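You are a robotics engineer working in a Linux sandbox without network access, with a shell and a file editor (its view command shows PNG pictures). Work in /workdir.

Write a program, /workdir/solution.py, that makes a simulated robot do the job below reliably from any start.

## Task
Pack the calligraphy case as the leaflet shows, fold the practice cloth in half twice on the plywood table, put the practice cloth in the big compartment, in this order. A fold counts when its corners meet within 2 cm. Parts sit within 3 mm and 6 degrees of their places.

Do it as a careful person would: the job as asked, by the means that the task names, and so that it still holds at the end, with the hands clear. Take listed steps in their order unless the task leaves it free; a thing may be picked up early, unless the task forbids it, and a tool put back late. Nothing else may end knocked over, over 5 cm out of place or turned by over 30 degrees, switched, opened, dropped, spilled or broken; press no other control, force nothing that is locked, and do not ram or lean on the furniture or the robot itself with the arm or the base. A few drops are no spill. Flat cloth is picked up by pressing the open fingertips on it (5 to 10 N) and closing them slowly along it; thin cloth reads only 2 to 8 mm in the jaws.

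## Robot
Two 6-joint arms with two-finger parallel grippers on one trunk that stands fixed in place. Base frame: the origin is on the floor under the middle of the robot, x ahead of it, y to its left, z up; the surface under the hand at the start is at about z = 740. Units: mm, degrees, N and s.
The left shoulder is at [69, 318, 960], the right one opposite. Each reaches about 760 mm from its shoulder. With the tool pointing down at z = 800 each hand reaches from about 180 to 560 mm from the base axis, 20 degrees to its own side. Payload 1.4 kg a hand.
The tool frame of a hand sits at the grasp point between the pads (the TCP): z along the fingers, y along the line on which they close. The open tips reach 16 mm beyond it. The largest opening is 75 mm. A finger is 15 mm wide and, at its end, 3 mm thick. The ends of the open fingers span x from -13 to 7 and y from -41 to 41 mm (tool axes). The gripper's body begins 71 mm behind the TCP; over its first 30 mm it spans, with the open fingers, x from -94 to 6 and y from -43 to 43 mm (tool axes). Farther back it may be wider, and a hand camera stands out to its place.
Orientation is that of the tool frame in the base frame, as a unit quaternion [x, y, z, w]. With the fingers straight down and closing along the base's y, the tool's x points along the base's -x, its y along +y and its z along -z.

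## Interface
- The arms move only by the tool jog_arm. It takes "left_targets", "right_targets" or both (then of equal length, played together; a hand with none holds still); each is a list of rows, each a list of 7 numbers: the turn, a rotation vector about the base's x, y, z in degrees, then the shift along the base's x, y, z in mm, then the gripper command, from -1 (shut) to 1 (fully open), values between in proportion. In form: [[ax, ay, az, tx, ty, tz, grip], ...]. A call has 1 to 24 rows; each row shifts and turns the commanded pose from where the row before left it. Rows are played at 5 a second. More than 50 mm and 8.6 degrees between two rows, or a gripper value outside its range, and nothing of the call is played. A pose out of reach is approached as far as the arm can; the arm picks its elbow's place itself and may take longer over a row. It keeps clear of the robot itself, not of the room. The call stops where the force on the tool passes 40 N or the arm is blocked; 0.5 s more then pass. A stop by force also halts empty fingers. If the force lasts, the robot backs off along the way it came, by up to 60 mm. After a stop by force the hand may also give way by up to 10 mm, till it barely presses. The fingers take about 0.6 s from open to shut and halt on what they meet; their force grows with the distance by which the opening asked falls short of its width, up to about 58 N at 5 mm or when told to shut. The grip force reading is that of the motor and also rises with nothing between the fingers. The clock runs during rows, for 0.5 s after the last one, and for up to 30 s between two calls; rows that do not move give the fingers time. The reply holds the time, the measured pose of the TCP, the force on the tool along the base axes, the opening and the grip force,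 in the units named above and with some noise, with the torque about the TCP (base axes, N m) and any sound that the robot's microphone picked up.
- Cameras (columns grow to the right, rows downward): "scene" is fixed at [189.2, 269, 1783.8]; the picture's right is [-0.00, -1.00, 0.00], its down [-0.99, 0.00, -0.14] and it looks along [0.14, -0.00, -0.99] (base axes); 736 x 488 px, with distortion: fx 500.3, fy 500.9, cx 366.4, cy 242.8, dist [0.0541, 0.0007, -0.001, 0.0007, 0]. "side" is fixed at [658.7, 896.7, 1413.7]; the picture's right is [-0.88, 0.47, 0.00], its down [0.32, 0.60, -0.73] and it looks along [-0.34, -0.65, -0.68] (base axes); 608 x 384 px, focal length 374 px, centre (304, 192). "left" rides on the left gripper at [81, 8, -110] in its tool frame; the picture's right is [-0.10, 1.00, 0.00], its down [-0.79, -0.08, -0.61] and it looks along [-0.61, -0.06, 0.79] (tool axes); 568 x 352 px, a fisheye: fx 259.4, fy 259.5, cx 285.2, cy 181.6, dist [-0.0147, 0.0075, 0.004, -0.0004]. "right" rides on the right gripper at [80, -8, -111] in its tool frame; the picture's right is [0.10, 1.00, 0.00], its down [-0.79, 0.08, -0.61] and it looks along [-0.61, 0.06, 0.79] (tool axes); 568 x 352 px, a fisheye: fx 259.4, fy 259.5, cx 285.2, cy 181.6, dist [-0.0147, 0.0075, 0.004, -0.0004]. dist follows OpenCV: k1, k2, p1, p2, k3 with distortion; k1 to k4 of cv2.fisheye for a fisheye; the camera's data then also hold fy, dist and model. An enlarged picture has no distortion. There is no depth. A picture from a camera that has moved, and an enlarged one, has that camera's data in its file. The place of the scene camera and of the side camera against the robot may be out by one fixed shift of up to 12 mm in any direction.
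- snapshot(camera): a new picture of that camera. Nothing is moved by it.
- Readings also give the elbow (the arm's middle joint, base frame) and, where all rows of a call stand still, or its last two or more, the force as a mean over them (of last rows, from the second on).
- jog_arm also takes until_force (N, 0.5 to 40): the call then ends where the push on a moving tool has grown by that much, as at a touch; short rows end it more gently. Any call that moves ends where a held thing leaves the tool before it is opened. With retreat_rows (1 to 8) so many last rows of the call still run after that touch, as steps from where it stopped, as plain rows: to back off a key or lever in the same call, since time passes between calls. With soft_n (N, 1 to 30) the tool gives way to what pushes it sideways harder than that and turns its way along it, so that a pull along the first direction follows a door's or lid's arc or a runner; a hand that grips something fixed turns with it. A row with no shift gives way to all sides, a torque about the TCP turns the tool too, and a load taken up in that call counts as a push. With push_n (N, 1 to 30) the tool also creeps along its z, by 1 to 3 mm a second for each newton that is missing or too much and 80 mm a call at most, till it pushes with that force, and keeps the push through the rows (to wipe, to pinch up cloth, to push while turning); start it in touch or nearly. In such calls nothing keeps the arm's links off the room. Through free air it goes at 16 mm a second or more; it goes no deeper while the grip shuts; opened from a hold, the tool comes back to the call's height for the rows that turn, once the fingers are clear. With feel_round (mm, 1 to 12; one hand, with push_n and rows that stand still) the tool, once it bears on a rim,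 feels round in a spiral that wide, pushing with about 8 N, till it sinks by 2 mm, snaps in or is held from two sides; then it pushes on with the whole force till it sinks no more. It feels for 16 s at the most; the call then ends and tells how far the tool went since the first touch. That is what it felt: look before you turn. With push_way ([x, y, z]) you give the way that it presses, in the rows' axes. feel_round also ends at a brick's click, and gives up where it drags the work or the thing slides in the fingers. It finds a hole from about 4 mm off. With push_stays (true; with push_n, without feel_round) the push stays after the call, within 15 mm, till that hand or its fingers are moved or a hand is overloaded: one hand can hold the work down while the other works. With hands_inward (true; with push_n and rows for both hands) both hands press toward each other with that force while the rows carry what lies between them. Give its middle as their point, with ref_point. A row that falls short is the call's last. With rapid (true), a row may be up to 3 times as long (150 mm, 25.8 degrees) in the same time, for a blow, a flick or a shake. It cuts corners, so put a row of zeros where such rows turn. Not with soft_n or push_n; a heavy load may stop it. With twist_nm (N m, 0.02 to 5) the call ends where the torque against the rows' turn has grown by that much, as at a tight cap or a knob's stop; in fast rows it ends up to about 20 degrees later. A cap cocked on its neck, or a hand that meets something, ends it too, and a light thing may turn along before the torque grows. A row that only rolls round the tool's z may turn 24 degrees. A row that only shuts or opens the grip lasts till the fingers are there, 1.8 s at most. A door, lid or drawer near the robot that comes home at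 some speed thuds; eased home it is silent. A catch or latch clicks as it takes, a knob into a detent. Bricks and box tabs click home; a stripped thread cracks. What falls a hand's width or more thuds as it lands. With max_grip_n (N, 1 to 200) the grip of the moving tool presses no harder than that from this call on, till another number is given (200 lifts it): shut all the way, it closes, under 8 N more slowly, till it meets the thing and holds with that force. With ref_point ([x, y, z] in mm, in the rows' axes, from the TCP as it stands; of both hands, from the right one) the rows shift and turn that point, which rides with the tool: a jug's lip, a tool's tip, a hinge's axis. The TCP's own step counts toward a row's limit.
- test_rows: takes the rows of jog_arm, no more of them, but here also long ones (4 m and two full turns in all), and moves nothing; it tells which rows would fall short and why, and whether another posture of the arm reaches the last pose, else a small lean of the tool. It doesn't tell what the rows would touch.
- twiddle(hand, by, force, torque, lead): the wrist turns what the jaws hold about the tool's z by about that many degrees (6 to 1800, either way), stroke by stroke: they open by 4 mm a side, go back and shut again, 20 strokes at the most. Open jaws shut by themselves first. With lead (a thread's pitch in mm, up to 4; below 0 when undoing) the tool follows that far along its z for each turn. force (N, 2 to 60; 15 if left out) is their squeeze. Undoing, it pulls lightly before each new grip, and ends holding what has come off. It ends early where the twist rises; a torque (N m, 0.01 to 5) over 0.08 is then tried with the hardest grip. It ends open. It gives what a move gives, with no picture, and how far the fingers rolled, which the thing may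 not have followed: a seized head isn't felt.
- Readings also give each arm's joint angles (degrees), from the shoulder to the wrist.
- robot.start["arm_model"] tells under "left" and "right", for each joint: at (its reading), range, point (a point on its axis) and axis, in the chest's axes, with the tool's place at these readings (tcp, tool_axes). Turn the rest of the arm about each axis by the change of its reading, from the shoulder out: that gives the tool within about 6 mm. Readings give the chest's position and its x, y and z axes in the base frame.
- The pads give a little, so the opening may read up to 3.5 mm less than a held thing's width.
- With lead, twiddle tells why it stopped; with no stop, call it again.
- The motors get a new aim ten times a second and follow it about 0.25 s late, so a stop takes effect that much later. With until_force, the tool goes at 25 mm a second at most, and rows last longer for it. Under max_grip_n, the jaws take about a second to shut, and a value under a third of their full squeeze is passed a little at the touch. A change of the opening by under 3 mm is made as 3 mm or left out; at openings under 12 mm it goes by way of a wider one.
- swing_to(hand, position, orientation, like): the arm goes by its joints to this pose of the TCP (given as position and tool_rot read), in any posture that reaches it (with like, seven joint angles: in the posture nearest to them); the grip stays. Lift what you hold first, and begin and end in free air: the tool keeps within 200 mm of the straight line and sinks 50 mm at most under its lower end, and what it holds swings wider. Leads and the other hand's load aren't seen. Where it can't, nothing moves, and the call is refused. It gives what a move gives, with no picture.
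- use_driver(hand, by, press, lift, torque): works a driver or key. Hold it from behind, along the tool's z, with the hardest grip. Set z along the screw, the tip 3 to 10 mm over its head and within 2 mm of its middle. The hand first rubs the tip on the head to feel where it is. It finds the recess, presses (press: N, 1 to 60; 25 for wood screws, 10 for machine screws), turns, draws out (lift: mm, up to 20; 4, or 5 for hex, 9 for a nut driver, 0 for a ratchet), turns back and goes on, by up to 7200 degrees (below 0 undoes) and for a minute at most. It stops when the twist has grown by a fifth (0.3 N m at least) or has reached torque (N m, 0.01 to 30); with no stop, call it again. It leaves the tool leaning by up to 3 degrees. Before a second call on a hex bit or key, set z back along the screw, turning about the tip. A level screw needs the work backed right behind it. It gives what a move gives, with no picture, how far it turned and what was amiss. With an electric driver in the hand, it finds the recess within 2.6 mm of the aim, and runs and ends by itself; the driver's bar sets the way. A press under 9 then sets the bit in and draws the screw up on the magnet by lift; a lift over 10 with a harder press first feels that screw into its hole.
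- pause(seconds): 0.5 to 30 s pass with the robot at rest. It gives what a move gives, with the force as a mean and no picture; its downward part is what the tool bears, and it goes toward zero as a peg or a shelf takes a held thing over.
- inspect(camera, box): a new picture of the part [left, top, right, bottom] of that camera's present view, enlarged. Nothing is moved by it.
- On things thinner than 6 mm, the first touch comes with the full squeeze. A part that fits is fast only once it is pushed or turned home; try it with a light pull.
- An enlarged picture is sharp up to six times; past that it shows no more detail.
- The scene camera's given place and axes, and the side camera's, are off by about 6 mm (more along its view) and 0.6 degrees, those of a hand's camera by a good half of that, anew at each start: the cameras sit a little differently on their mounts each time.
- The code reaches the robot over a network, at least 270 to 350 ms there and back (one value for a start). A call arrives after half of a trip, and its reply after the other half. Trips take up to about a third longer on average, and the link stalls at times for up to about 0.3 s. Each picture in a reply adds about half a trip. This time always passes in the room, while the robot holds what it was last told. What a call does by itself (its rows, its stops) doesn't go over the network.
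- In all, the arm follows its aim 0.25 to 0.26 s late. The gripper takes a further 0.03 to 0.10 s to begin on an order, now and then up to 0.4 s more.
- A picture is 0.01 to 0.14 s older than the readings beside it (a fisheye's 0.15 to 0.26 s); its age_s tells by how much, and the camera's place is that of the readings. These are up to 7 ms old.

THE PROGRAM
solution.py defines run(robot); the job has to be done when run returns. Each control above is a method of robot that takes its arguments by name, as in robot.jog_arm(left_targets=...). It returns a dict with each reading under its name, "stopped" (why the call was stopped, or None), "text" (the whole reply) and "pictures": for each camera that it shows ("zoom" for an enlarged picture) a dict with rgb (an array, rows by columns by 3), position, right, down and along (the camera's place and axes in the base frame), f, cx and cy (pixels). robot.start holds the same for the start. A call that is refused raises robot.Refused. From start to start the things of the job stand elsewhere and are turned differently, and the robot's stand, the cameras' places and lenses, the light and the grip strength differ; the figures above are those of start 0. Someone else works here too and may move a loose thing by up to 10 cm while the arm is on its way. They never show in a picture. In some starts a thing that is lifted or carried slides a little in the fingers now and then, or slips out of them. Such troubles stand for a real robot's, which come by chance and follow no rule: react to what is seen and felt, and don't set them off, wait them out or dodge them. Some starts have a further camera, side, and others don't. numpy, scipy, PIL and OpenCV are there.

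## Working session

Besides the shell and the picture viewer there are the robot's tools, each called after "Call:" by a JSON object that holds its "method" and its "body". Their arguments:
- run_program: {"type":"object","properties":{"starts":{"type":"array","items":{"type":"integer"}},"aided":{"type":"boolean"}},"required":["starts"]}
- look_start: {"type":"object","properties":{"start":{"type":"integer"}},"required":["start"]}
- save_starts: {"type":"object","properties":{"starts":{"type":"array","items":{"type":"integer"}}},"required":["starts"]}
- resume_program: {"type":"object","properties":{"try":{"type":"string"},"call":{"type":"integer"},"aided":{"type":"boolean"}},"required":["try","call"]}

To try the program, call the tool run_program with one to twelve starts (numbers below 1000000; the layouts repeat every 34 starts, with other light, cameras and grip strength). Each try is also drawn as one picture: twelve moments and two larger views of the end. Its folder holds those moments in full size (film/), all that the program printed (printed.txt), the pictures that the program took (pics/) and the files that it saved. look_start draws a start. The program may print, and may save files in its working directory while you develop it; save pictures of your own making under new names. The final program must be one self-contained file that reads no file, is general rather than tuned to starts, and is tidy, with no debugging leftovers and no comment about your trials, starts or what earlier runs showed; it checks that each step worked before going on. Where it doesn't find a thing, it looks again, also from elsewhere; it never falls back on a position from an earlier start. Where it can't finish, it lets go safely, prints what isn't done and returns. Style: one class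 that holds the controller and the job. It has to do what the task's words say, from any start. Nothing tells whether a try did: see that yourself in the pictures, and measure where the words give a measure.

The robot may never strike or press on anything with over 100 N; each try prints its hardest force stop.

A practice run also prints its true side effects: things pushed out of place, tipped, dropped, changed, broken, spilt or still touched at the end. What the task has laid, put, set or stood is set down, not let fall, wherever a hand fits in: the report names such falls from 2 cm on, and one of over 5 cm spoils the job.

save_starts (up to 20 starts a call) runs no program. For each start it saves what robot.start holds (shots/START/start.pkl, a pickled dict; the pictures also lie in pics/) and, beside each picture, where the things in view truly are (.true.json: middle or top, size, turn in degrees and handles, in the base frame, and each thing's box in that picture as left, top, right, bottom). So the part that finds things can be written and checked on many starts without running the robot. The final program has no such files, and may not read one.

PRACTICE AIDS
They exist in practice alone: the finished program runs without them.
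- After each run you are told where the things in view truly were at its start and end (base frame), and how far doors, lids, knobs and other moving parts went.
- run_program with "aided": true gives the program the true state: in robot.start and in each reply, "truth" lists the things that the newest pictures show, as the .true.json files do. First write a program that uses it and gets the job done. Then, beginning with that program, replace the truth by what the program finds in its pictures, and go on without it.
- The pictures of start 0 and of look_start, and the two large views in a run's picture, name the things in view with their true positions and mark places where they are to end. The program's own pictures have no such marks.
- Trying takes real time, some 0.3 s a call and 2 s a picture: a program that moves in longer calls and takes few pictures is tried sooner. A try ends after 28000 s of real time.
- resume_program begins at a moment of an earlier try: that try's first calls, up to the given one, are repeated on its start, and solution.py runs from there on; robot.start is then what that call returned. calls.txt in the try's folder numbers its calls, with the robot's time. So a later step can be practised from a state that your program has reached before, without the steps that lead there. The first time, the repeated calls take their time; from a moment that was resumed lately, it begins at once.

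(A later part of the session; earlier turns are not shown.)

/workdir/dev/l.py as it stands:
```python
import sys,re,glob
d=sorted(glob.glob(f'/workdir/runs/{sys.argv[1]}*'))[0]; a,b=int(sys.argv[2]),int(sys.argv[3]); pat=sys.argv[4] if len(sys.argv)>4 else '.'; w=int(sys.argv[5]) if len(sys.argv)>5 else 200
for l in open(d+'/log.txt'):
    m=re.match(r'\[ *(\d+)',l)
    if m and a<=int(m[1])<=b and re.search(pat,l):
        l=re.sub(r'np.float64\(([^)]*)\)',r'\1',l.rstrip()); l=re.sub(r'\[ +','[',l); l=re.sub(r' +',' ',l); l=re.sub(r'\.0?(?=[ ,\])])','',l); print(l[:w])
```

Call:
{"method": "run_program", "body": {"starts": [16,26,3,0,8,33,31,13,15,21], "aided": true}}

```text
start 16: the program ran to its end; ended at 135 s after 89 calls; force stops 0; side effects: none; picture: runs/048_start16/film.png
truly, at the start (base frame, mm): beige writing brush middle [513.0, 528.0, 764.0], turned -90.0 degrees; brass paperweight middle [356.0, 496.0, 758.0], turned -40.0 degrees; brown writing brush middle [513.0, 488.0, 764.0], turned -90.0 degrees; brass paperweight middle [408.0, 620.0, 749.0], turned -112.0 degrees; ink stone middle [376.0, 390.0, 760.0], turned 126.0 degrees; black ink bottle middle [586.0, 443.0, 782.0], turned -90.0 degrees; stone seal middle [543.0, 298.0, 751.0], turned -91.0 degrees; seal paste pot middle [693.0, 542.0, 756.0], turned 167.0 degrees; ink stone cover middle [508.0, 405.0, 757.0], turned -90.0 degrees; paste pot cover middle [648.0, 467.0, 763.0], turned -90.0 degrees; practice cloth middle [514.0, 169.0, 741.0], its own corners [[340.0, 314.0, 741.0], [337.0, 40.0, 741.0], [680.0, 32.0, 741.0], [683.0, 305.0, 741.0]], 100% lying open; plywood table top [698.0, 155.0, 740.0], turned 90.0 degrees; big compartment top [498.0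, -95.0, 744.0], turned -90.0 degrees; calligraphy parts board middle [513.0, 475.0, 750.0], turned -90.0 degrees; calligraphy case middle [498.0, -190.0, 753.0], turned -90.0 degrees
truly, at the end (base frame, mm): beige writing brush middle [513.0, 528.0, 764.0], turned -90.0 degrees; brass paperweight middle [356.0, 496.0, 758.0], turned -40.0 degrees; brown writing brush middle [513.0, 488.0, 764.0], turned -90.0 degrees; brass paperweight middle [408.0, 620.0, 749.0], turned -112.0 degrees; ink stone middle [376.0, 390.0, 760.0], turned 126.0 degrees; black ink bottle middle [586.0, 443.0, 782.0], turned -90.0 degrees; stone seal middle [543.0, 298.0, 751.0], turned -91.0 degrees; seal paste pot middle [607.0, 564.0, 772.0], turned 115.0 degrees; ink stone cover middle [508.0, 405.0, 757.0], turned -90.0 degrees; paste pot cover middle [648.0, 467.0, 763.0], turned -90.0 degrees; practice cloth middle [514.0, 169.0, 741.0], its own corners [[340.0, 314.0, 741.0], [337.0, 40.0, 741.0], [680.0, 32.0, 741.0], [683.0, 305.0, 741.0]], 100% lying open; plywood table top [698.0, 155.0, 740.0], turned 90.0 degrees; big compartment top [498.0, -95.0, 744.0], turned -90.0 degrees; calligraphy parts board middle [513.0, 475.0, 750.0], turned -90.0 degrees; blue letter tile middle [538.0, -539.0, 780.0], turned -90.0 degrees; calligraphy case middle [498.0, -190.0, 753.0], turned -90.0 degrees
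FAILED RuntimeError('the paste pot was not found') at call 89

start 26: the program ran to its end; ended at 714 s after 472 calls; force stops 0; side effects: none; picture: runs/048_start26/film.png
truly, at the start (base frame, mm): beige writing brush middle [414.0, 522.0, 764.0], turned -89.0 degrees; brass paperweight middle [375.0, 421.0, 758.0], turned -93.0 degrees; brown writing brush middle [415.0, 482.0, 764.0], turned -89.0 degrees; brass paperweight middle [462.0, 600.0, 755.0], turned -112.0 degrees; ink stone middle [265.0, 350.0, 760.0], turned 177.0 degrees; black ink bottle middle [203.0, 536.0, 756.0], turned -89.0 degrees; stone seal middle [483.0, 394.0, 777.0], turned 126.0 degrees; seal paste pot middle [389.0, 334.0, 756.0], turned -41.0 degrees; ink stone cover middle [590.0, 564.0, 755.0], turned -159.0 degrees; paste pot cover middle [550.0, 462.0, 763.0], turned -89.0 degrees; practice cloth middle [415.0, 169.0, 741.0], its own corners [[240.0, 314.0, 741.0], [238.0, 40.0, 741.0], [581.0, 32.0, 741.0], [583.0, 305.0, 741.0]], 100% lying open; plywood table top [598.0, 155.0, 740.0], turned 90.0 degrees; big compartment top [398.0, -95.0, 744.0], turned -90.0 degrees; calligraphy case middle [398.0, -190.0, 753.0], turned -90.0 degrees; calligraphy parts board middle [415.0, 469.0, 750.0], turned -89.0 degrees
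truly, at the end (base frame, mm): beige writing brush middle [414.0, 522.0, 764.0], turned -89.0 degrees; brass paperweight middle [375.0, 421.0, 758.0], turned -93.0 degrees; brown writing brush middle [415.0, 482.0, 764.0], turned -89.0 degrees; brass paperweight middle [462.0, 600.0, 755.0], turned -112.0 degrees; ink stone middle [333.0, -327.0, 763.0], turned -90.0 degrees; black ink bottle middle [203.0, 536.0, 756.0], turned -89.0 degrees; stone seal middle [483.0, 394.0, 777.0], turned 126.0 degrees; seal paste pot middle [389.0, 334.0, 756.0], turned -41.0 degrees; ink stone cover middle [333.0, -326.0, 775.0], turned 90.0 degrees; paste pot cover middle [561.0, 464.0, 763.0], turned -95.0 degrees; practice cloth middle [415.0, 169.0, 741.0], its own corners [[240.0, 314.0, 741.0], [238.0, 40.0, 741.0], [581.0, 32.0, 741.0], [583.0, 305.0, 741.0]], 100% lying open; plywood table top [598.0, 155.0, 740.0], turned 90.0 degrees; big compartment top [398.0, -95.0, 744.0], turned -90.0 degrees; calligraphy case middle [398.0, -190.0, 753.0], turned -90.0 degrees; blue letter tile middle [438.0, -539.0, 780.0], turned -90.0 degrees; orange letter tile middle [438.0, -581.0, 780.0], turned -90.0 degrees
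FAILED RuntimeError('the stone cover would not go into its place') at call 472

start 3: the program ran to its end; ended at 338 s after 220 calls; force stops 0; side effects: none; picture: runs/048_start3/film.png
truly, at the start (base frame, mm): beige writing brush middle [413.0, 528.0, 764.0], turned -90.0 degrees; brass paperweight middle [498.0, 610.0, 749.0], turned -85.0 degrees; brown writing brush middle [413.0, 488.0, 764.0], turned -90.0 degrees; brass paperweight middle [529.0, 567.0, 758.0], turned -81.0 degrees; ink stone middle [238.0, 375.0, 758.0], turned -5.0 degrees; black ink bottle middle [486.0, 443.0, 782.0], turned -90.0 degrees; stone seal middle [558.0, 520.0, 777.0], turned 13.0 degrees; seal paste pot middle [512.0, 383.0, 760.0], turned 121.0 degrees; ink stone cover middle [408.0, 405.0, 757.0], turned -90.0 degrees; paste pot cover middle [548.0, 467.0, 763.0], turned -90.0 degrees; practice cloth middle [414.0, 170.0, 741.0], its own corners [[240.0, 314.0, 741.0], [237.0, 40.0, 741.0], [580.0, 32.0, 741.0], [583.0, 305.0, 741.0]], 100% lying open; plywood table top [598.0, 155.0, 740.0], turned 90.0 degrees; big compartment top [398.0, -95.0, 744.0], turned -90.0 degrees; calligraphy case middle [398.0, -190.0, 753.0], turned -90.0 degrees; calligraphy parts board middle [413.0, 475.0, 750.0], turned -90.0 degrees
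truly, at the end (base frame, mm): beige writing brush middle [413.0, 528.0, 764.0], turned -90.0 degrees; brass paperweight middle [341.0, -263.0, 764.0], turned 90.0 degrees; brown writing brush middle [413.0, 488.0, 764.0], turned -90.0 degrees; brass paperweight middle [455.0, -263.0, 764.0], turned 90.0 degrees; ink stone middle [334.0, -325.0, 763.0], turned -90.0 degrees; black ink bottle middle [486.0, 443.0, 782.0], turned -90.0 degrees; stone seal middle [558.0, 520.0, 777.0], turned 13.0 degrees; seal paste pot middle [512.0, 383.0, 760.0], turned 121.0 degrees; ink stone cover middle [408.0, 405.0, 757.0], turned -90.0 degrees; paste pot cover middle [548.0, 467.0, 763.0], turned -90.0 degrees; practice cloth middle [414.0, 170.0, 741.0], its own corners [[240.0, 314.0, 741.0], [237.0, 40.0, 741.0], [580.0, 32.0, 741.0], [583.0, 305.0, 741.0]], 100% lying open; plywood table top [598.0, 155.0, 740.0], turned 90.0 degrees; big compartment top [398.0, -95.0, 744.0], turned -90.0 degrees; calligraphy case middle [398.0, -190.0, 753.0], turned -90.0 degrees; blue letter tile middle [438.0, -539.0, 780.0], turned -90.0 degrees; orange letter tile middle [438.0, -581.0, 780.0], turned -90.0 degrees

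start 0: the program ran to its end; ended at 500 s after 302 calls; force stops 0; side effects: none; picture: runs/048_start0/film.png
truly, at the start (base frame, mm): beige writing brush middle [413.0, 578.0, 764.0], turned -90.0 degrees; brass paperweight middle [363.0, 670.0, 748.0], turned 84.0 degrees; brown writing brush middle [413.0, 538.0, 764.0], turned -90.0 degrees; brass paperweight middle [473.0, 623.0, 758.0], turned -90.0 degrees; ink stone middle [256.0, 414.0, 760.0], turned 9.0 degrees; black ink bottle middle [486.0, 493.0, 782.0], turned -90.0 degrees; stone seal middle [459.0, 388.0, 768.0], turned 10.0 degrees; seal paste pot middle [567.0, 606.0, 760.0], turned 93.0 degrees; ink stone cover middle [408.0, 455.0, 757.0], turned -90.0 degrees; paste pot cover middle [551.0, 484.0, 763.0], turned -132.0 degrees; practice cloth middle [414.0, 219.0, 741.0], its own corners [[240.0, 364.0, 741.0], [237.0, 90.0, 741.0], [580.0, 82.0, 741.0], [583.0, 355.0, 741.0]], 100% lying open; plywood table top [598.0, 205.0, 740.0], turned 90.0 degrees; big compartment top [398.0, -45.0, 744.0], turned -90.0 degrees; calligraphy case middle [398.0, -140.0, 753.0], turned -90.0 degrees; calligraphy parts board middle [413.0, 525.0, 750.0], turned -90.0 degrees
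truly, at the end (base frame, mm): beige writing brush middle [413.0, 578.0, 764.0], turned -90.0 degrees; brass paperweight middle [465.0, -67.0, 789.0], turned 97.0 degrees; brown writing brush middle [413.0, 538.0, 764.0], turned -90.0 degrees; brass paperweight middle [342.0, -213.0, 764.0], turned 90.0 degrees; ink stone middle [256.0, 414.0, 760.0], turned 9.0 degrees; black ink bottle middle [486.0, 493.0, 782.0], turned -90.0 degrees; stone seal middle [459.0, 388.0, 768.0], turned 10.0 degrees; seal paste pot middle [567.0, 606.0, 760.0], turned 93.0 degrees; ink stone cover middle [408.0, 455.0, 757.0], turned -90.0 degrees; paste pot cover middle [551.0, 484.0, 763.0], turned -132.0 degrees; practice cloth middle [414.0, 219.0, 741.0], its own corners [[240.0, 364.0, 741.0], [237.0, 90.0, 741.0], [580.0, 82.0, 741.0], [583.0, 355.0, 741.0]], 100% lying open; plywood table top [598.0, 205.0, 740.0], turned 90.0 degrees; big compartment top [398.0, -45.0, 744.0], turned -90.0 degrees; calligraphy case middle [398.0, -140.0, 753.0], turned -90.0 degrees; blue letter tile middle [438.0, -489.0, 780.0], turned -90.0 degrees; calligraphy parts board middle [413.0, 525.0, 750.0], turned -90.0 degrees
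FAILED RuntimeError('no hand can reach the paperweight where it lies') at call 302

start 8: the program ran to its end; ended at 1004 s after 643 calls; force stops 0; side effects: none; picture: runs/048_start8/film.png
truly, at the start (base frame, mm): beige writing brush middle [415.0, 511.0, 764.0], turned -90.0 degrees; brass paperweight middle [309.0, 628.0, 749.0], turned -150.0 degrees; brown writing brush middle [415.0, 471.0, 764.0], turned -90.0 degrees; brass paperweight middle [468.0, 607.0, 748.0], turned 84.0 degrees; ink stone middle [241.0, 368.0, 758.0], turned 178.0 degrees; black ink bottle middle [488.0, 426.0, 782.0], turned -90.0 degrees; stone seal middle [300.0, 383.0, 777.0], turned 105.0 degrees; seal paste pot middle [561.0, 360.0, 760.0], turned -113.0 degrees; ink stone cover middle [409.0, 389.0, 757.0], turned -90.0 degrees; paste pot cover middle [257.0, 462.0, 763.0], turned -46.0 degrees; practice cloth middle [414.0, 170.0, 741.0], its own corners [[240.0, 314.0, 741.0], [237.0, 40.0, 741.0], [580.0, 32.0, 741.0], [583.0, 305.0, 741.0]], 100% lying open; plywood table top [598.0, 155.0, 740.0], turned 90.0 degrees; big compartment top [398.0, -95.0, 744.0], turned -90.0 degrees; calligraphy case middle [398.0, -190.0, 753.0], turned -90.0 degrees; calligraphy parts board middle [415.0, 459.0, 750.0], turned -90.0 degrees
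truly, at the end (base frame, mm): beige writing brush middle [415.0, 511.0, 764.0], turned -90.0 degrees; brass paperweight middle [342.0, -263.0, 764.0], turned -91.0 degrees; brown writing brush middle [415.0, 471.0, 764.0], turned -90.0 degrees; brass paperweight middle [402.0, -82.0, 789.0], turned -92.0 degrees; ink stone middle [241.0, 368.0, 758.0], turned 178.0 degrees; black ink bottle middle [488.0, 426.0, 782.0], turned -90.0 degrees; stone seal middle [300.0, 383.0, 777.0], turned 105.0 degrees; seal paste pot middle [561.0, 360.0, 760.0], turned -113.0 degrees; ink stone cover middle [409.0, 389.0, 757.0], turned -90.0 degrees; paste pot cover middle [257.0, 462.0, 763.0], turned -46.0 degrees; practice cloth middle [414.0, 170.0, 741.0], its own corners [[240.0, 314.0, 741.0], [237.0, 40.0, 741.0], [580.0, 32.0, 741.0], [583.0, 305.0, 741.0]], 100% lying open; plywood table top [598.0, 155.0, 740.0], turned 90.0 degrees; big compartment top [398.0, -95.0, 744.0], turned -90.0 degrees; letter rail middle [371.0, -602.0, 759.0], turned -90.0 degrees; calligraphy parts board middle [415.0, 459.0, 750.0], turned -90.0 degrees; orange letter tile middle [438.0, -581.0, 780.0], turned -90.0 degrees
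FAILED RuntimeError('the paperweight would not go into its place') at call 643

start 33: the program ran to its end; ended at 279 s after 171 calls; force stops 0; side effects: none; picture: runs/048_start33/film.png
truly, at the start (base frame, mm): beige writing brush middle [413.0, 528.0, 764.0], turned -90.0 degrees; brass paperweight middle [265.0, 436.0, 758.0], turned -58.0 degrees; brown writing brush middle [413.0, 488.0, 764.0], turned -90.0 degrees; brass paperweight middle [405.0, 613.0, 749.0], turned 84.0 degrees; ink stone middle [283.0, 341.0, 758.0], turned 12.0 degrees; black ink bottle middle [265.0, 532.0, 782.0], turned -39.0 degrees; stone seal middle [628.0, 529.0, 750.0], turned 137.0 degrees; seal paste pot middle [593.0, 584.0, 756.0], turned 157.0 degrees; ink stone cover middle [408.0, 405.0, 757.0], turned -90.0 degrees; paste pot cover middle [548.0, 467.0, 763.0], turned -90.0 degrees; practice cloth middle [414.0, 169.0, 741.0], its own corners [[240.0, 314.0, 741.0], [237.0, 40.0, 741.0], [581.0, 32.0, 741.0], [583.0, 305.0, 741.0]], 100% lying open; plywood table top [598.0, 155.0, 740.0], turned 90.0 degrees; big compartment top [398.0, -95.0, 744.0], turned -90.0 degrees; calligraphy case middle [398.0, -190.0, 753.0], turned -90.0 degrees; calligraphy parts board middle [413.0, 475.0, 750.0], turned -90.0 degrees
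truly, at the end (base frame, mm): beige writing brush middle [413.0, 528.0, 764.0], turned -90.0 degrees; brass paperweight middle [265.0, 436.0, 758.0], turned -58.0 degrees; brown writing brush middle [413.0, 488.0, 764.0], turned -90.0 degrees; brass paperweight middle [405.0, 613.0, 749.0], turned 84.0 degrees; ink stone middle [283.0, 341.0, 758.0], turned 12.0 degrees; black ink bottle middle [265.0, 532.0, 782.0], turned -39.0 degrees; stone seal middle [425.0, -355.0, 780.0], turned -90.0 degrees; seal paste pot middle [486.0, -327.0, 763.0], turned -23.0 degrees; ink stone cover middle [408.0, 405.0, 757.0], turned -90.0 degrees; paste pot cover middle [548.0, 467.0, 763.0], turned -90.0 degrees; practice cloth middle [415.0, 169.0, 741.0], its own corners [[240.0, 314.0, 741.0], [237.0, 40.0, 741.0], [581.0, 32.0, 741.0], [583.0, 305.0, 741.0]], 100% lying open; plywood table top [598.0, 155.0, 740.0], turned 90.0 degrees; big compartment top [399.0, -95.0, 744.0], turned -90.0 degrees; calligraphy case middle [399.0, -190.0, 753.0], turned -90.0 degrees; blue letter tile middle [438.0, -539.0, 780.0], turned -90.0 degrees; sign post middle [498.0, -567.0, 810.0], turned -90.0 degrees

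start 31: the program ran to its end; ended at 309 s after 182 calls; force stops 0; side effects: none; picture: runs/048_start31/film.png
truly, at the start (base frame, mm): beige writing brush middle [463.0, 578.0, 764.0], turned -90.0 degrees; brass paperweight middle [453.0, 642.0, 758.0], turned 39.0 degrees; brown writing brush middle [463.0, 538.0, 764.0], turned -90.0 degrees; brass paperweight middle [345.0, 668.0, 749.0], turned 84.0 degrees; ink stone middle [289.0, 487.0, 758.0], turned 0.0 degrees; black ink bottle middle [551.0, 694.0, 756.0], turned -2.0 degrees; stone seal middle [495.0, 407.0, 777.0], turned 136.0 degrees; seal paste pot middle [633.0, 602.0, 759.0], turned -9.0 degrees; ink stone cover middle [618.0, 428.0, 757.0], turned 1.0 degrees; paste pot cover middle [598.0, 517.0, 763.0], turned -90.0 degrees; practice cloth middle [464.0, 219.0, 741.0], its own corners [[290.0, 363.0, 741.0], [288.0, 91.0, 741.0], [630.0, 83.0, 741.0], [630.0, 354.0, 749.0]], 100% lying open; plywood table top [648.0, 205.0, 740.0], turned 90.0 degrees; big compartment top [448.0, -45.0, 744.0], turned -90.0 degrees; calligraphy case middle [448.0, -140.0, 753.0], turned -90.0 degrees; calligraphy parts board middle [463.0, 525.0, 750.0], turned -90.0 degrees
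truly, at the end (base frame, mm): beige writing brush middle [463.0, 578.0, 764.0], turned -90.0 degrees; brass paperweight middle [453.0, 642.0, 758.0], turned 39.0 degrees; brown writing brush middle [463.0, 538.0, 764.0], turned -90.0 degrees; brass paperweight middle [345.0, 668.0, 749.0], turned 84.0 degrees; ink stone middle [289.0, 487.0, 758.0], turned 0.0 degrees; black ink bottle middle [474.0, -257.0, 785.0], turned -56.0 degrees; stone seal middle [495.0, 407.0, 777.0], turned 136.0 degrees; seal paste pot middle [536.0, -279.0, 763.0], turned -3.0 degrees; ink stone cover middle [618.0, 428.0, 757.0], turned 1.0 degrees; paste pot cover middle [598.0, 517.0, 763.0], turned -90.0 degrees; practice cloth middle [464.0, 219.0, 741.0], its own corners [[290.0, 363.0, 741.0], [288.0, 91.0, 741.0], [630.0, 83.0, 741.0], [630.0, 354.0, 749.0]], 100% lying open; plywood table top [648.0, 205.0, 740.0], turned 90.0 degrees; big compartment top [449.0, -45.0, 744.0], turned -90.0 degrees; calligraphy case middle [449.0, -140.0, 753.0], turned -90.0 degrees; blue letter tile middle [488.0, -489.0, 780.0], turned -90.0 degrees; sign parts board middle [483.0, -552.0, 752.0], turned -90.0 degrees

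start 13: the program ran to its end; ended at 274 s after 170 calls; force stops 0; side effects: none; picture: runs/048_start13/film.png
truly, at the start (base frame, mm): beige writing brush middle [411.0, 567.0, 764.0], turned -91.0 degrees; brass paperweight middle [252.0, 634.0, 758.0], turned -110.0 degrees; brown writing brush middle [411.0, 527.0, 764.0], turned -91.0 degrees; brass paperweight middle [453.0, 649.0, 756.0], turned -2.0 degrees; ink stone middle [297.0, 446.0, 760.0], turned -91.0 degrees; black ink bottle middle [522.0, 686.0, 756.0], turned 1.0 degrees; stone seal middle [288.0, 383.0, 768.0], turned 176.0 degrees; seal paste pot middle [564.0, 438.0, 760.0], turned -158.0 degrees; ink stone cover middle [404.0, 445.0, 757.0], turned -91.0 degrees; paste pot cover middle [545.0, 504.0, 763.0], turned -91.0 degrees; practice cloth middle [414.0, 219.0, 741.0], its own corners [[240.0, 364.0, 741.0], [237.0, 90.0, 741.0], [580.0, 82.0, 741.0], [583.0, 355.0, 741.0]], 100% lying open; plywood table top [598.0, 205.0, 740.0], turned 90.0 degrees; big compartment top [398.0, -45.0, 744.0], turned -90.0 degrees; calligraphy case middle [398.0, -140.0, 753.0], turned -90.0 degrees; calligraphy parts board middle [410.0, 515.0, 750.0], turned -91.0 degrees
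truly, at the end (base frame, mm): beige writing brush middle [400.0, -149.0, 763.0], turned -90.0 degrees; brass paperweight middle [252.0, 634.0, 758.0], turned -110.0 degrees; brown writing brush middle [411.0, 527.0, 764.0], turned -91.0 degrees; brass paperweight middle [453.0, 649.0, 756.0], turned -2.0 degrees; ink stone middle [297.0, 446.0, 760.0], turned -91.0 degrees; black ink bottle middle [423.0, -257.0, 785.0], turned -20.0 degrees; stone seal middle [288.0, 383.0, 768.0], turned 176.0 degrees; seal paste pot middle [564.0, 438.0, 760.0], turned -158.0 degrees; ink stone cover middle [404.0, 445.0, 757.0], turned -91.0 degrees; paste pot cover middle [545.0, 504.0, 763.0], turned -91.0 degrees; practice cloth middle [414.0, 219.0, 741.0], its own corners [[240.0, 364.0, 741.0], [237.0, 90.0, 741.0], [580.0, 82.0, 741.0], [583.0, 355.0, 741.0]], 100% lying open; plywood table top [598.0, 205.0, 740.0], turned 90.0 degrees; big compartment top [398.0, -45.0, 744.0], turned -90.0 degrees; calligraphy case middle [398.0, -140.0, 753.0], turned -90.0 degrees; blue letter tile middle [438.0, -489.0, 780.0], turned -90.0 degrees; sign post middle [498.0, -517.0, 810.0], turned -90.0 degrees

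start 15: the program ran to its end; ended at 193 s after 118 calls; force stops 0; side effects: none; picture: runs/048_start15/film.png
truly, at the start (base frame, mm): beige writing brush middle [413.0, 578.0, 764.0], turned -90.0 degrees; brass paperweight middle [363.0, 654.0, 757.0], turned 5.0 degrees; brown writing brush middle [413.0, 538.0, 764.0], turned -90.0 degrees; brass paperweight middle [400.0, 647.0, 758.0], turned -1.0 degrees; ink stone middle [283.0, 415.0, 760.0], turned 43.0 degrees; black ink bottle middle [259.0, 604.0, 782.0], turned -31.0 degrees; stone seal middle [620.0, 612.0, 750.0], turned 29.0 degrees; seal paste pot middle [554.0, 386.0, 756.0], turned 71.0 degrees; ink stone cover middle [408.0, 455.0, 757.0], turned -90.0 degrees; paste pot cover middle [509.0, 467.0, 763.0], turned 70.0 degrees; practice cloth middle [414.0, 219.0, 741.0], its own corners [[240.0, 364.0, 741.0], [237.0, 90.0, 741.0], [580.0, 82.0, 741.0], [583.0, 355.0, 741.0]], 100% lying open; plywood table top [598.0, 205.0, 740.0], turned 90.0 degrees; big compartment top [398.0, -45.0, 744.0], turned -90.0 degrees; calligraphy parts board middle [413.0, 525.0, 750.0], turned -90.0 degrees; calligraphy case middle [398.0, -140.0, 753.0], turned -90.0 degrees
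truly, at the end (base frame, mm): beige writing brush middle [413.0, 578.0, 764.0], turned -90.0 degrees; brass paperweight middle [363.0, 654.0, 757.0], turned 5.0 degrees; brown writing brush middle [413.0, 538.0, 764.0], turned -90.0 degrees; brass paperweight middle [400.0, 647.0, 758.0], turned -1.0 degrees; ink stone middle [283.0, 415.0, 760.0], turned 43.0 degrees; black ink bottle middle [259.0, 604.0, 782.0], turned -31.0 degrees; stone seal middle [422.0, -303.0, 780.0], turned 90.0 degrees; seal paste pot middle [554.0, 386.0, 756.0], turned 71.0 degrees; ink stone cover middle [408.0, 455.0, 757.0], turned -90.0 degrees; paste pot cover middle [509.0, 467.0, 763.0], turned 70.0 degrees; practice cloth middle [414.0, 219.0, 741.0], its own corners [[240.0, 364.0, 741.0], [237.0, 90.0, 741.0], [580.0, 82.0, 741.0], [583.0, 355.0, 741.0]], 100% lying open; plywood table top [598.0, 205.0, 740.0], turned 90.0 degrees; big compartment top [398.0, -45.0, 744.0], turned -90.0 degrees; calligraphy case middle [398.0, -140.0, 753.0], turned -90.0 degrees; blue letter tile middle [438.0, -489.0, 780.0], turned -90.0 degrees; sign post middle [498.0, -517.0, 810.0], turned -90.0 degrees

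start 21: the program ran to its end; ended at 1494 s after 1093 calls; force stops 0; side effects: none; picture: runs/048_start21/film.png
truly, at the start (base frame, mm): beige writing brush middle [413.0, 478.0, 764.0], turned -90.0 degrees; brass paperweight middle [328.0, 520.0, 758.0], turned -99.0 degrees; brown writing brush middle [413.0, 438.0, 764.0], turned -90.0 degrees; brass paperweight middle [405.0, 375.0, 758.0], turned 111.0 degrees; ink stone middle [262.0, 331.0, 760.0], turned 161.0 degrees; black ink bottle middle [474.0, 574.0, 773.0], turned 26.0 degrees; stone seal middle [486.0, 330.0, 777.0], turned -90.0 degrees; seal paste pot middle [556.0, 294.0, 757.0], turned 100.0 degrees; ink stone cover middle [584.0, 551.0, 755.0], turned 39.0 degrees; paste pot cover middle [548.0, 417.0, 763.0], turned -90.0 degrees; practice cloth middle [414.0, 119.0, 741.0], its own corners [[240.0, 264.0, 741.0], [237.0, -10.0, 741.0], [580.0, -18.0, 741.0], [583.0, 255.0, 741.0]], 100% lying open; plywood table top [598.0, 105.0, 740.0], turned 90.0 degrees; big compartment top [398.0, -145.0, 744.0], turned -90.0 degrees; calligraphy parts board middle [413.0, 425.0, 750.0], turned -90.0 degrees; calligraphy case middle [398.0, -240.0, 753.0], turned -90.0 degrees
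truly, at the end (base frame, mm): beige writing brush middle [413.0, 478.0, 764.0], turned -90.0 degrees; brass paperweight middle [328.0, 520.0, 758.0], turned -99.0 degrees; brown writing brush middle [413.0, 438.0, 764.0], turned -90.0 degrees; brass paperweight middle [405.0, 375.0, 758.0], turned 111.0 degrees; ink stone middle [335.0, -375.0, 763.0], turned 90.0 degrees; black ink bottle middle [474.0, 574.0, 773.0], turned 26.0 degrees; stone seal middle [486.0, 330.0, 777.0], turned -90.0 degrees; seal paste pot middle [556.0, 294.0, 757.0], turned 100.0 degrees; ink stone cover middle [334.0, -140.0, 752.0], turned -149.0 degrees; paste pot cover middle [548.0, 417.0, 763.0], turned -90.0 degrees; practice cloth middle [414.0, 119.0, 741.0], its own corners [[240.0, 264.0, 741.0], [237.0, -10.0, 741.0], [580.0, -18.0, 741.0], [583.0, 255.0, 741.0]], 100% lying open; plywood table top [598.0, 105.0, 740.0], turned 90.0 degrees; big compartment top [398.0, -145.0, 744.0], turned -90.0 degrees; calligraphy case middle [398.0, -240.0, 753.0], turned -90.0 degrees; calligraphy parts board middle [413.0, 425.0, 750.0], turned -90.0 degrees; calligraphy leaflet middle [723.0, 27.0, 873.0], turned -92.0 degrees
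FAILED RuntimeError('the stone cover would not go into its place') at call 1093
```

```bash
cd /workdir; P='PLAN|PICK|INSERT|PACKED|dest|RAKE'; for k in 26 21; do echo "== $k"; python dev/l.py 048_start$k 80 330 "$P|recognise stone c" 190 | cut -c1-190 | head -32; done
```

```text
== 26
[85 128] PICK ink stone True gap 51.7
[87 131] dest [-64 -136 23] yaw 180 lean 0 True
[98 149] INSERT ink stone True
[101 155] PACKED ink stone beside 0.22 above 0.43
[101 155] PLAN none stone cover
[102 155] RAKE stone cover left [594 572 779] [552 556 779] tilt 18
[106 164] recognise stone cover merit 1.06 [(0.77, 0.6), (0.82, 0.72)] [598.8 574.8 755.7] yaw 109.2 lean 14.5 moved [0.3 1.4 0.8] true [([590, 564, 755], -160, 14)]
[112 176] recognise stone cover merit 1.20 [(0.53, 0.49), (0.39, 0.46), (0.99, 0.66)] [576.9 565.7 757.7] yaw 107.7 lean 0.3 moved [20.4 6.3 2.1] true [([567, 556, 757], -162, 0)]
[113 176] PLAN stone cover left grasp [-8 0 13.2] cost 0 81 ASKEW [-12 -1 5 3 -2 -4] tool [577 558 775] tilt 31 q [13 77 -49 -38 29 -96]
[116 182] recognise stone cover merit 1.26 [(1, 0.66), (1, 0.67)] [574.6 565.7 757.7] yaw 107.6 lean 0.2 moved [-2.2 0 -0 ] true [([567, 556, 757], -162, 0)]
[123 194] PICK stone cover True gap 52.1
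[125 198] dest [-65 95 12.5] yaw -120 lean 0 False
[138 225] recognise stone cover merit 1.03 [(0.79, 0.73), (0.59, 0.67)] [338.8 -91 752.5] yaw -120.2 lean 0.1 moved [2.3 -0.8 -6.3] true [([336, -100, 752], -30, 0)]
[139 225] PLAN stone cover right grasp [0 -0 17] cost 2 22 tool [339 -91 770] tilt 0 q [38 38 15 -53 1 22]
[142 236] recognise stone cover merit 1.13 [(0.81, 0.6), (0.93, 0.6)] [339.1 -90.7 753.7] yaw -120.7 lean 2 moved [0.3 0.3 1.2] true [([336, -100, 752], -30, 0)]
[147 244] PICK stone cover True gap 51.0
[149 247] dest [-64 -136.1 34.2] yaw 180 lean 0 True
[155 258] INSERT stone cover True
[158 263] recognise stone cover merit 1.16 [(0.58, 0.77), (0.85, 0.83)] [335.1 -317.1 783.1] yaw 179.6 lean 0.6 moved [-0.8 0.1 8.9] true [([333, -326, 775], -90, 0)]
[159 263] PLAN stone cover right grasp [0 -0 17] cost 2 22 tool [335 -317 800] tilt 1 q [-6 25 30 -53 0 5]
[161 266] recognise stone cover merit 0.72 [(0.54, 0.72), (0.5, 0.77), (0.56, 0.69)] [329.6 -316.5 782.8] yaw 179.6 lean 0.2 moved [-5.5 0.7 -0.3] true [([333, -326, 775], -90, 0)]
[166 275] PICK stone cover True gap 51.0
[168 278] dest [-65 95 12.5] yaw 120 lean 0 False
[176 293] recognise stone cover merit 1.09 [(0.8, 0.5), (0.95, 0.49)] [337.6 -85.1 753.6] yaw 119.7 lean 1.6 moved [0.5 0.4 2.5] true [([334, -94, 752], -150, 0)]
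[177 293] PLAN stone cover right grasp [-0 0 17] cost 2 22 tool [338 -86 771] tilt 2 q [43 32 25 -57 3 77]
[181 302] recognise stone cover merit 1.10 [(0.81, 0.83), (0.73, 0.81)] [337.6 -84.1 752.6] yaw 119.5 lean 0.1 moved [-0 1 -1] true [([334, -94, 752], -150, 0)]
[187 311] PICK stone cover True gap 51.0
[189 314] dest [-64 -136.1 34.2] yaw -0 lean 0 True
[201 335] INSERT stone cover True
[204 340] recognise stone cover merit 1.13 [(0.6, 0.74), (0.85, 0.79)] [335.3 -317.1 783 ] yaw -0.6 lean 0.5 moved [-0.5 0.1 8.8] true [([333, -326, 775], 90, 0)]
[205 340] PLAN stone cover right grasp [-0 0 17] cost 2 22 tool [335 -317 800] tilt 1 q [-6 25 30 -53 0 5]
[207 343] recognise stone cover merit 0.80 [(0.6, 0.74), (0.54, 0.79), (0.63, 0.74)] [329.7 -316.2 782.9] yaw -0.2 lean 0.3 moved [-5.6 1 -0.1] true [([333, -326, 775], 90, 0)]
== 21
[81 114] PICK ink stone True gap 51.8
[83 116] dest [-64 -136 23] yaw 0 lean 0 True
[89 127] INSERT ink stone True
[92 133] PACKED ink stone beside 0.61 above 0.22
[93 133] PLAN stone cover left grasp [11.3 -0 16.3] cost 2 118 ASKEW [-25 -3 -3 6 -4 4] tool [579 570 764] tilt 46 q [35 75 -49 -46 -41 -59]
[97 140] recognise stone cover merit 0.86 [(0.47, 0.56), (0.69, 0.62), (0.63, 0.43)] [586.9 557.9 754.7] yaw 128.1 lean 20.1 moved [-1 -2.3 0.7] true [([584, 551, 755], 39, 23)]
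[103 152] PICK stone cover True gap 52.2
[105 157] dest [-65 95 12.5] yaw 60 lean 0 False
[118 182] recognise stone cover merit 0.86 [(0.55, 0.69), (0.32, 0.62), (0.7, 0.68)] [346.8 -143.3 752.5] yaw 54.2 lean 0.1 moved [2.1 4.1 -8.7] true [([339, -148, 752], -36, 0)]
[119 182] PLAN stone cover right grasp [-0 0 17] cost 2 21 tool [347 -143 770] tilt 0 q [33 34 22 -55 1 22]
[123 195] recognise stone cover merit 1.22 [(0.87, 0.66), (0.97, 0.67)] [346.3 -143.8 753.7] yaw 54.6 lean 1.7 moved [-0.5 -0.6 1.1] true [([339, -148, 752], -36, 0)]
[128 202] PICK stone cover True gap 50.9
[130 205] dest [0 60 12.5] yaw -90 lean 0 False
[140 224] recognise stone cover merit 1.24 [(0.96, 0.69), (0.97, 0.7)] [406.9 -175.3 753.2] yaw -89.4 lean 0.9 moved [-0.1 0 2.2] true [([399, -179, 752], -180, 0)]
[141 224] PLAN stone cover right grasp [-0 0 17] cost 2 21 tool [407 -176 770] tilt 1 q [13 32 26 -57 1 -102]
[144 227] recognise stone cover merit 1.23 [(0.97, 0.66), (0.98, 0.67)] [407.1 -174.6 753.5] yaw -89.6 lean 1.6 moved [0.1 0.7 0.4] true [([399, -179, 752], -180, 0)]
[150 235] PICK stone cover True gap 50.9
[152 239] dest [-65 95 12.5] yaw 60 lean 0 False
[161 259] recognise stone cover merit 1.19 [(0.82, 0.68), (0.93, 0.69)] [339.6 -141.5 753.4] yaw 60.6 lean 1.4 moved [-1 -0.9 2.1] true [([332, -146, 752], -30, 0)]
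[162 259] PLAN stone cover right grasp [-0 0 17] cost 2 21 tool [340 -141 770] tilt 1 q [35 34 22 -54 0 26]
[164 262] recognise stone cover merit 1.21 [(0.8, 0.7), (0.94, 0.71)] [339.2 -142.1 754.2] yaw 60.5 lean 2.6 moved [-0.4 -0.6 0.8] true [([332, -146, 752], -30, 0)]
[169 269] PICK stone cover True gap 50.9
[171 272] dest [-64.3 -136 34.1] yaw -0.4 lean 0 True
[177 284] INSERT stone cover True
[180 289] recognise stone cover merit 1.14 [(0.56, 0.68), (0.89, 0.7)] [343.3 -372.6 783.2] yaw 0.1 lean 1.1 moved [-0.2 -0.8 9.1] true [([333, -377, 775], -90, 0)]
[181 289] PLAN stone cover right grasp [-0 0 17] cost 2 21 tool [344 -373 800] tilt 1 q [-13 26 28 -51 -0 13]
[183 292] recognise stone cover merit 0.78 [(0.62, 0.65), (0.55, 0.71), (0.9, 0.74)] [337.1 -371.6 782.7] yaw 0.1 lean 0.3 moved [-6.1 1 -0.5] true [([333, -377, 775], -90, 0)]
[188 300] PICK stone cover True gap 50.6
[190 303] dest [-64.3 -136 34.1] yaw -0.4 lean 0 True
[253 378] INSERT stone cover False
[255 380] dest [-64.3 -136 34.1] yaw -0.4 lean 0 True
[314 452] INSERT stone cover False
```

```bash
cd /workdir && python dev/l.py 048_start21 123 130 'hold|move' 220;  P='PLAN|PICK|INSERT|PACKED|dest|RAKE'; for k in 16; do echo "== $k"; python dev/l.py 048_start$k 46 90 "$P|recognise paste|move left|STOP" 210 | head -22; done; for k in 0 8; do echo "== $k"; python dev/l.py 048_start$k 46 260 "$P|recognise paperw" 210 | head -36; done
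```

```text
[123 195] recognise stone cover merit 1.22 [(0.87, 0.66), (0.97, 0.67)] [346.3 -143.8 753.7] yaw 54.6 lean 1.7 moved [-0.5 -0.6 1.1] true [([339, -148, 752], -36, 0)]
[124 198] move right to [346.4 -143.3 782.9] err [0.6 0.1 -0.4] [0.1 -0.3 -0.2] lead [0.4 1.1 0.4 -0.2 0.8 -0.5] gap 69.4
[125 199] move right to [346.5 -143.3 770.7] err [-0.1 -0.4 -0.4] [0.2 -0.3 0.1] lead [0.1 1.3 0 0.1 0.7 0.5] gap 69.4
[128 202] hold right True [153] [0.54] change [-0.17 0.93 0.01 0.68 0.62 0.13] cpu 0.28 true [([338, -148, 752], -36, 0)] est [345 -143.8 753.6] yaw 54.7 lean 2.6
[129 205] move right to [345.1 -144.7 803.1] err [0.1 -0.9 -0.3] [-0.1 0 0.3] lead [-0.3 -1.4 -1 0.9 0.1 0.4] gap 50.9
== 16
[46 60] move left to [330.6 402.3 998.9] err [-2.4 -0.7 1.1] [-0 -0.4 0.1] lead [0.2 -0.4 -0.1 1 -0.5 -0.7] gap 75.0
[46 60] PLAN none paste pot
[47 60] RAKE paste pot left [700 543 781] [611 576 781] tilt 36
[48 66] move left to [699.9 543.2 815.6] err [2.1 1 6.1] [0.2 -0.7 0 ] lead [0.3 1.2 -0.6 -0.6 0.8 0.6] gap 0.0
[50 66] recognise paste pot merit 1.16 [(0.93, 0.62), (0.95, 0.61)] [707.5 549 756.8] yaw 1.3 lean 15.3 moved [0.5 -0.2 0.1] true [([693, 542, 756], 167, 15)]
[51 70] move left to [700.3 542.9 788.7] err [0.1 -1 3.6] [-0.2 0.1 -0.4] lead [0.3 1.2 1 -1.4 -0.4 -0.4] gap 0.0
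[52 72] move left to [700.3 542.9 780.7] err [-3.6 -2.9 0.2] [-0.6 1 -0.6] lead [-0 4.7 2.3 4.2 1.4 0.1] gap 0.0
[53 77] move left to [611.1 575.4 780.7] err [-3.6 -12.3 -14.5] [-1.8 1.6 -1.6] lead [0.8 0.6 2.3 4.5 1.3 -1.3] gap 0.0
[54 80] move left to [607.5 563.1 816.3] err [-0.6 -2.4 -5.6] [-0.4 0.5 -0.1] lead [0.1 -1.9 -0.8 0.5 0.1 -0.1] gap 0.0
[56 80] recognise paste pot merit 0.41 [(0.31, 0.66), (0.22, 0.72), (0.33, 0.67)] [621.1 579.7 760 ] yaw 2.2 lean 0 moved [2.9 -1.8 3.2] true [([607, 564, 772], 115, 90)]
[57 86] move left to [140 579.3 995.6] err [-0.8 0 3.3] [0.4 -0.1 0.2] lead [0.2 -0.9 1 0.3 -0.8 -0.6] gap 0.0
[73 105] move left to [413.3 437.8 910 ] err [7.4 -4.3 -1.5] [-0.3 -0.7 -0.3] lead [0.4 0.1 0.3 -0.5 0.6 0.3] gap 74.6
[74 105] recognise paste pot merit 0.45 [(0.46, 0.35)] [638.1 582.3 760 ] yaw 5.6 lean 0 moved None true [([607, 564, 772], 115, 90)]
[75 108] move left to [332.9 403.3 999.7] err [-2.9 -0.1 2.6] [0.3 -0 -0.1] lead [0.4 -0.6 0.5 0.4 0.6 -0.5] gap 74.6
[79 118] move left to [426.6 238 910 ] err [0.7 -7.9 -2.3] [-0.2 -0.1 -0.1] lead [0.6 0.5 -0.6 -0.4 -0.4 -0.1] gap 74.6
[80 118] recognise paste pot merit 0.54 [(0.47, 0.55)] [618.6 572.4 760 ] yaw -5.1 lean 0 moved None true [([607, 564, 772], 115, 90)]
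[81 121] move left to [332.7 403 1000.5] err [-1.8 1.4 2.5] [0.5 0.2 0.1] lead [0.3 -1 1 0.2 0.2 -0.6] gap 74.6
[85 131] move left to [358.5 543.4 910 ] err [0.7 3.6 -1.4] [0.6 -0 0.8] lead [0.1 0.6 -0.6 -0.3 0.3 0.2] gap 74.6
[88 134] move left to [405.2 433.3 910 ] err [2.7 -4.8 -1.4] [-0.6 -0.1 -0.8] lead [0.2 -1.6 0.9 -0.7 -0.1 -0.5] gap 74.6
[89 134] recognise paste pot merit 0.00 [(0, 0)] [645.5 583.5 760 ] yaw 0 lean 0 moved None true [([607, 564, 772], 115, 90)]
== 0
[47 63] PLAN paperweight left grasp [0 -0 10.5] cost 0 36 tool [364 669 760] tilt 0 q [45 71 -44 -26 0 -51]
[49 68] recognise paperweight merit 0.65 [(0.65, 0.26), (0.5, 0.3), (0.58, 0.51)] [380.3 690.9 749 ] yaw -3.1 lean 0 moved [16.1 21.9 -0 ] true [([441, 672, 748], 84, 90), ([473, 623, 758], -90, 0)]
[49 68] PICK paperweight False gap 45.0
[50 68] PLAN paperweight left grasp [2.1 -0 11.1] cost 0 37 tool [378 691 760] tilt 7 q [48 74 -52 -26 -5 -51]
[52 72] recognise paperweight merit 0.92 [(0.57, 0.39), (0.46, 0.39), (0.75, 0.69)] [406.8 674.9 749 ] yaw 174.3 lean 0 moved [26.5 -16 0 ] true [([441, 672, 748], 84, 90), ([473, 623, 758], -90, 0)]
[52 72] PICK paperweight False gap 45.0
[53 72] PLAN paperweight left grasp [4.1 -0 11.4] cost 0 39 tool [403 675 760] tilt 15 q [47 68 -40 -37 -11 -51]
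[56 77] recognise paperweight merit 1.18 [(0.86, 0.86), (0.82, 0.83)] [412.3 674.2 749.1] yaw 174.2 lean 0 moved [5.5 -0.6 0.1] true [([441, 672, 748], 84, 90), ([473, 623, 758], -90, 0)]
[64 90] recognise paperweight merit 1.34 [(0.68, 0.87), (0.57, 0.83), (0.96, 0.99)] [433.3 671.7 749.1] yaw 174.3 lean 0 moved [21 -2.5 -0 ] true [([441, 671, 748], 85, 90), ([473, 623, 758], -90, 0)]
[64 90] PICK paperweight False gap 40.1
[65 90] PLAN paperweight left grasp [4.1 -0 11.4] cost 0 40 tool [429 672 760] tilt 15 q [44 75 -53 -30 -11 -49]
[68 95] recognise paperweight merit 1.34 [(0.9, 1), (0.94, 0.95)] [434 671.8 749.4] yaw 174.6 lean 0.2 moved [0.7 0.1 0.3] true [([441, 671, 748], 85, 90), ([473, 623, 758], -90, 0)]
[76 108] recognise paperweight merit 1.27 [(0.89, 0.98), (0.89, 0.96)] [440.8 671.2 748 ] yaw 174.6 lean 90 moved [6.8 -0.6 -1.4] true [([441, 671, 748], 85, 90), ([473, 623, 758], -90, 0)]
[76 108] PICK paperweight False gap 39.5
[77 108] PLAN paperweight left grasp [29.1 11.6 0 ] cost 12 211 tool [412 674 760] tilt 15 q [46 70 -43 -35 -11 -50]
[79 111] recognise paperweight merit 1.39 [(0.97, 0.98), (0.88, 0.98)] [444.7 670.8 748.1] yaw 175.2 lean 90 moved [3.9 -0.4 0.1] true [([441, 671, 748], 85, 90), ([473, 623, 758], -90, 0)]
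[85 120] PICK paperweight True gap 17.7
[87 123] dest [-65 95 12] yaw 60 lean 90 False
[98 143] recognise paperweight merit 1.37 [(0.96, 0.96), (0.95, 0.97)] [332.4 -44.3 752 ] yaw 60.9 lean 90 moved [-0.7 3.8 1.8] true [([332, -42, 752], -29, 90), ([473, 623, 758], -90, 0)]
[99 143] PLAN paperweight right grasp [-34.5 8.5 0 ] cost 14 149 tool [316 -74 760] tilt 45 q [37 22 63 -127 17 17]
[104 157] recognise paperweight merit 1.32 [(0.97, 0.84), (0.97, 0.85)] [332.1 -44.4 752.2] yaw 59.9 lean 90 moved [-0.3 -0.1 0.2] true [([332, -42, 752], -29, 90), ([473, 623, 758], -90, 0)]
[109 167] PICK paperweight True gap 17.7
[111 170] dest [65 60 49] yaw 180 lean 90 False
[122 196] recognise paperweight merit 1.38 [(0.68, 0.59), (0.41, 0.55), (1, 0.97)] [460.3 -93.8 762.7] yaw 87.8 lean 12.7 moved [-3 -12.2 -26 ] true [([461, -90, 761], 88, 90), ([473, 623, 758], -90, 0)]
[123 196] PLAN paperweight right grasp [-0 0 16] cost 2 12 tool [460 -90 778] tilt 13 q [36 63 -30 -24 -9 51]
[127 206] recognise paperweight merit 1.34 [(0.95, 0.92), (0.89, 0.95)] [460.2 -95.5 762.9] yaw 88 lean 10.6 moved [-0.1 -1.7 0.2] true [([461, -90, 761], 88, 90), ([473, 623, 758], -90, 0)]
[135 220] recognise paperweight merit 1.04 [(0.73, 0.94), (0.7, 0.94)] [461.3 -95.1 761.7] yaw 88 lean 89.6 moved [1 0.4 -1.2] true [([461, -90, 761], 88, 90), ([473, 623, 758], -90, 0)]
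[135 220] PICK paperweight False gap 39.5
[136 220] PLAN paperweight right grasp [-35.5 7.3 0 ] cost 14 142 tool [460 -129 774] tilt 44 q [13 40 16 -70 42 70]
[138 225] recognise paperweight merit 1.02 [(1, 0.33), (1, 0.34)] [461.2 -94.7 761.4] yaw 87.6 lean 89.1 moved [-0.1 0.3 -0.3] true [([461, -90, 761], 88, 90), ([473, 623, 758], -90, 0)]
[143 233] PICK paperweight True gap 17.7
[145 236] dest [65 135 49] yaw -150 lean 90 False
[150 247] dest [65 60 49] yaw 180 lean 90 False
[160 266] recognise paperweight merit 0.66 [(0.52, 0.18), (0.43, 0.25), (1, 0.07)] [462.6 -86 753 ] yaw 89.6 lean 0 moved [-0.3 -4.5 -35.1] true [([463, -82, 752], -3, 90), ([473, 623, 758], -90, 0)]
[161 266] PLAN paperweight right grasp [-0 0 16] cost 2 11 tool [463 -86 769] tilt 0 q [33 56 -18 -37 1 56]
[165 275] recognise paperweight merit 1.40 [(1, 0.93), (0.92, 0.94)] [462.9 -87.6 753.1] yaw 89.5 lean 0.2 moved [0.2 -1.6 0.1] true [([463, -82, 752], -3, 90), ([473, 623, 758], -90, 0)]
== 8
[47 60] recognise paperweight merit 1.41 [(0.98, 0.97), (0.89, 0.98)] [478.2 607.8 749.1] yaw 174.1 lean 0.1 moved [-0.4 2.6 0 ] true [([309, 628, 749], -150, 0), ([468, 607, 748], 84, 90)]
[55 73] recognise paperweight merit 1.28 [(0.89, 0.99), (0.88, 0.98)] [476.9 608 748 ] yaw 173.5 lean 90 moved [-1.4 0.1 -1.1] true [([309, 628, 749], -150, 0), ([468, 607, 748], 84, 90)]
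[55 73] PICK paperweight False gap 39.5
[56 73] PLAN paperweight left grasp [27.6 11.9 0 ] cost 12 209 tool [449 611 760] tilt 7 q [37 66 -35 -35 -5 -44]
[58 77] recognise paperweight merit 1.41 [(0.98, 0.98), (0.98, 0.98)] [476.2 605.9 748.1] yaw 173.1 lean 90 moved [-0.6 -2.1 0.1] true [([309, 628, 749], -150, 0), ([468, 607, 748], 84, 90)]
[63 84] PICK paperweight True gap 17.5
[65 86] dest [-65 95 12] yaw 60 lean 90 False
[78 110] recognise paperweight merit 1.05 [(0.73, 0.98), (0.57, 0.95)] [345.4 -99.7 752.1] yaw 59.1 lean 90 moved [3.2 -0.5 -3.1] true [([309, 628, 749], -150, 0), ([336, -97, 752], -30, 90)]
[79 110] PLAN paperweight right grasp [-34.5 8.5 0 ] cost 14 149 tool [328 -129 761] tilt 45 q [25 18 69 -127 23 25]
[82 122] recognise paperweight merit 1.30 [(0.97, 0.8), (0.98, 0.79)] [344.2 -100.8 752.2] yaw 59.2 lean 90 moved [-1.1 -1.1 0.1] true [([309, 628, 749], -150, 0), ([336, -97, 752], -30, 90)]
[88 130] PICK paperweight True gap 17.5
[90 134] dest [0 95 49] yaw -180 lean 90 False
[100 156] recognise paperweight merit 1.40 [(0.64, 0.61), (0.28, 0.44), (1, 1)] [412.2 -109.3 753 ] yaw 89.6 lean 0 moved [1.6 -11.7 -36.6] true [([309, 628, 749], -150, 0), ([404, -104, 752], -4, 90)]
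[101 156] PLAN paperweight right grasp [-0 0 16] cost 2 11 tool [412 -109 769] tilt 0 q [36 43 7 -49 1 54]
[104 165] recognise paperweight merit 1.36 [(0.95, 0.93), (0.96, 0.94)] [412.6 -107.9 753.7] yaw 90.4 lean 0.9 moved [0.3 1.4 0.7] true [([309, 628, 749], -150, 0), ([404, -104, 752], -4, 90)]
[111 177] recognise paperweight merit 1.21 [(0.81, 0.94), (0.86, 0.92)] [412.4 -108 753.5] yaw 91.2 lean 90 moved [-0.1 -0.1 -0.2] true [([309, 628, 749], -150, 0), ([403, -104, 752], 0, 90)]
[111 177] PICK paperweight False gap 39.9
[112 177] PLAN paperweight right grasp [-33.3 9.5 0 ] cost 14 147 tool [413 -141 764] tilt 36 q [16 33 29 -72 35 71]
[114 181] recognise paperweight merit 1.42 [(1, 0.95), (1, 0.95)] [412 -108.3 752 ] yaw 89.8 lean 90 moved [-0.4 -0.3 -1.4] true [([309, 628, 749], -150, 0), ([403, -104, 752], 0, 90)]
[120 188] PICK paperweight True gap 17.9
[122 191] dest [0 95 49] yaw -180 lean 90 False
[134 209] recognise paperweight merit 1.31 [(0.95, 0.95)] [369.3 -73 753 ] yaw 33.1 lean 0 moved None true [([309, 628, 749], -150, 0), ([360, -71, 752], -58, 90)]
[135 209] recognise paperweight merit 1.33 [(1, 0.86)] [319 626.4 749.2] yaw 120.1 lean 0.3 moved None true [([309, 628, 749], -150, 0), ([360, -71, 752], -58, 90)]
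[142 209] PLAN paperweight right grasp [-0 0 16] cost 2 11 tool [369 -73 769] tilt 0 q [38 44 5 -48 1 -5]
[144 229] recognise paperweight merit 1.39 [(0.99, 0.93), (0.94, 0.94)] [366 -75.9 753.1] yaw 33 lean 0.1 moved [-3.4 -2.9 0.1] true [([309, 628, 749], -150, 0), ([360, -71, 752], -58, 90)]
[151 240] recognise paperweight merit 1.05 [(0.73, 0.96), (0.72, 0.91)] [370.4 -74.4 752 ] yaw 32.5 lean 90 moved [4.4 1.5 -1.1] true [([309, 628, 749], -150, 0), ([360, -72, 752], -58, 90)]
[151 240] PICK paperweight False gap 39.9
[152 240] PLAN paperweight right grasp [-34.5 8.5 0 ] cost 14 148 tool [341 -93 761] tilt 45 q [41 23 64 -131 -6 -7]
[155 245] recognise paperweight merit 1.26 [(0.98, 0.72), (0.98, 0.72)] [369.5 -74.8 752 ] yaw 33 lean 90 moved [-0.8 -0.4 0 ] true [([309, 628, 749], -150, 0), ([360, -72, 752], -58, 90)]
[161 255] PICK paperweight True gap 17.5
[163 258] dest [0 95 49] yaw 180 lean 90 False
[174 281] recognise paperweight merit 1.40 [(0.33, 0.04), (0.18, 0.26), (1, 1)] [408.5 -121 753 ] yaw 92 lean 0 moved [0.2 -24 -34.1] true [([309, 628, 749], -150, 0), ([400, -116, 752], 38, 90)]
[175 281] PLAN paperweight right grasp [-0 0 16] cost 2 11 tool [408 -121 769] tilt 0 q [35 41 10 -51 1 57]
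[178 290] recognise paperweight merit 1.35 [(0.95, 0.94), (0.95, 0.94)] [408.8 -122.7 753.1] yaw 92.4 lean 0.1 moved [0.3 -1.7 0.1] true [([309, 628, 749], -150, 0), ([400, -116, 752], 38, 90)]
[185 302] recognise paperweight merit 1.17 [(0.83, 0.94), (0.83, 0.92)] [408.6 -119 752 ] yaw 92.8 lean 90 moved [-0.2 3.7 -1.1] true [([309, 628, 749], -150, 0), ([399, -116, 752], 3, 90)]
[185 302] PICK paperweight False gap 39.5
```

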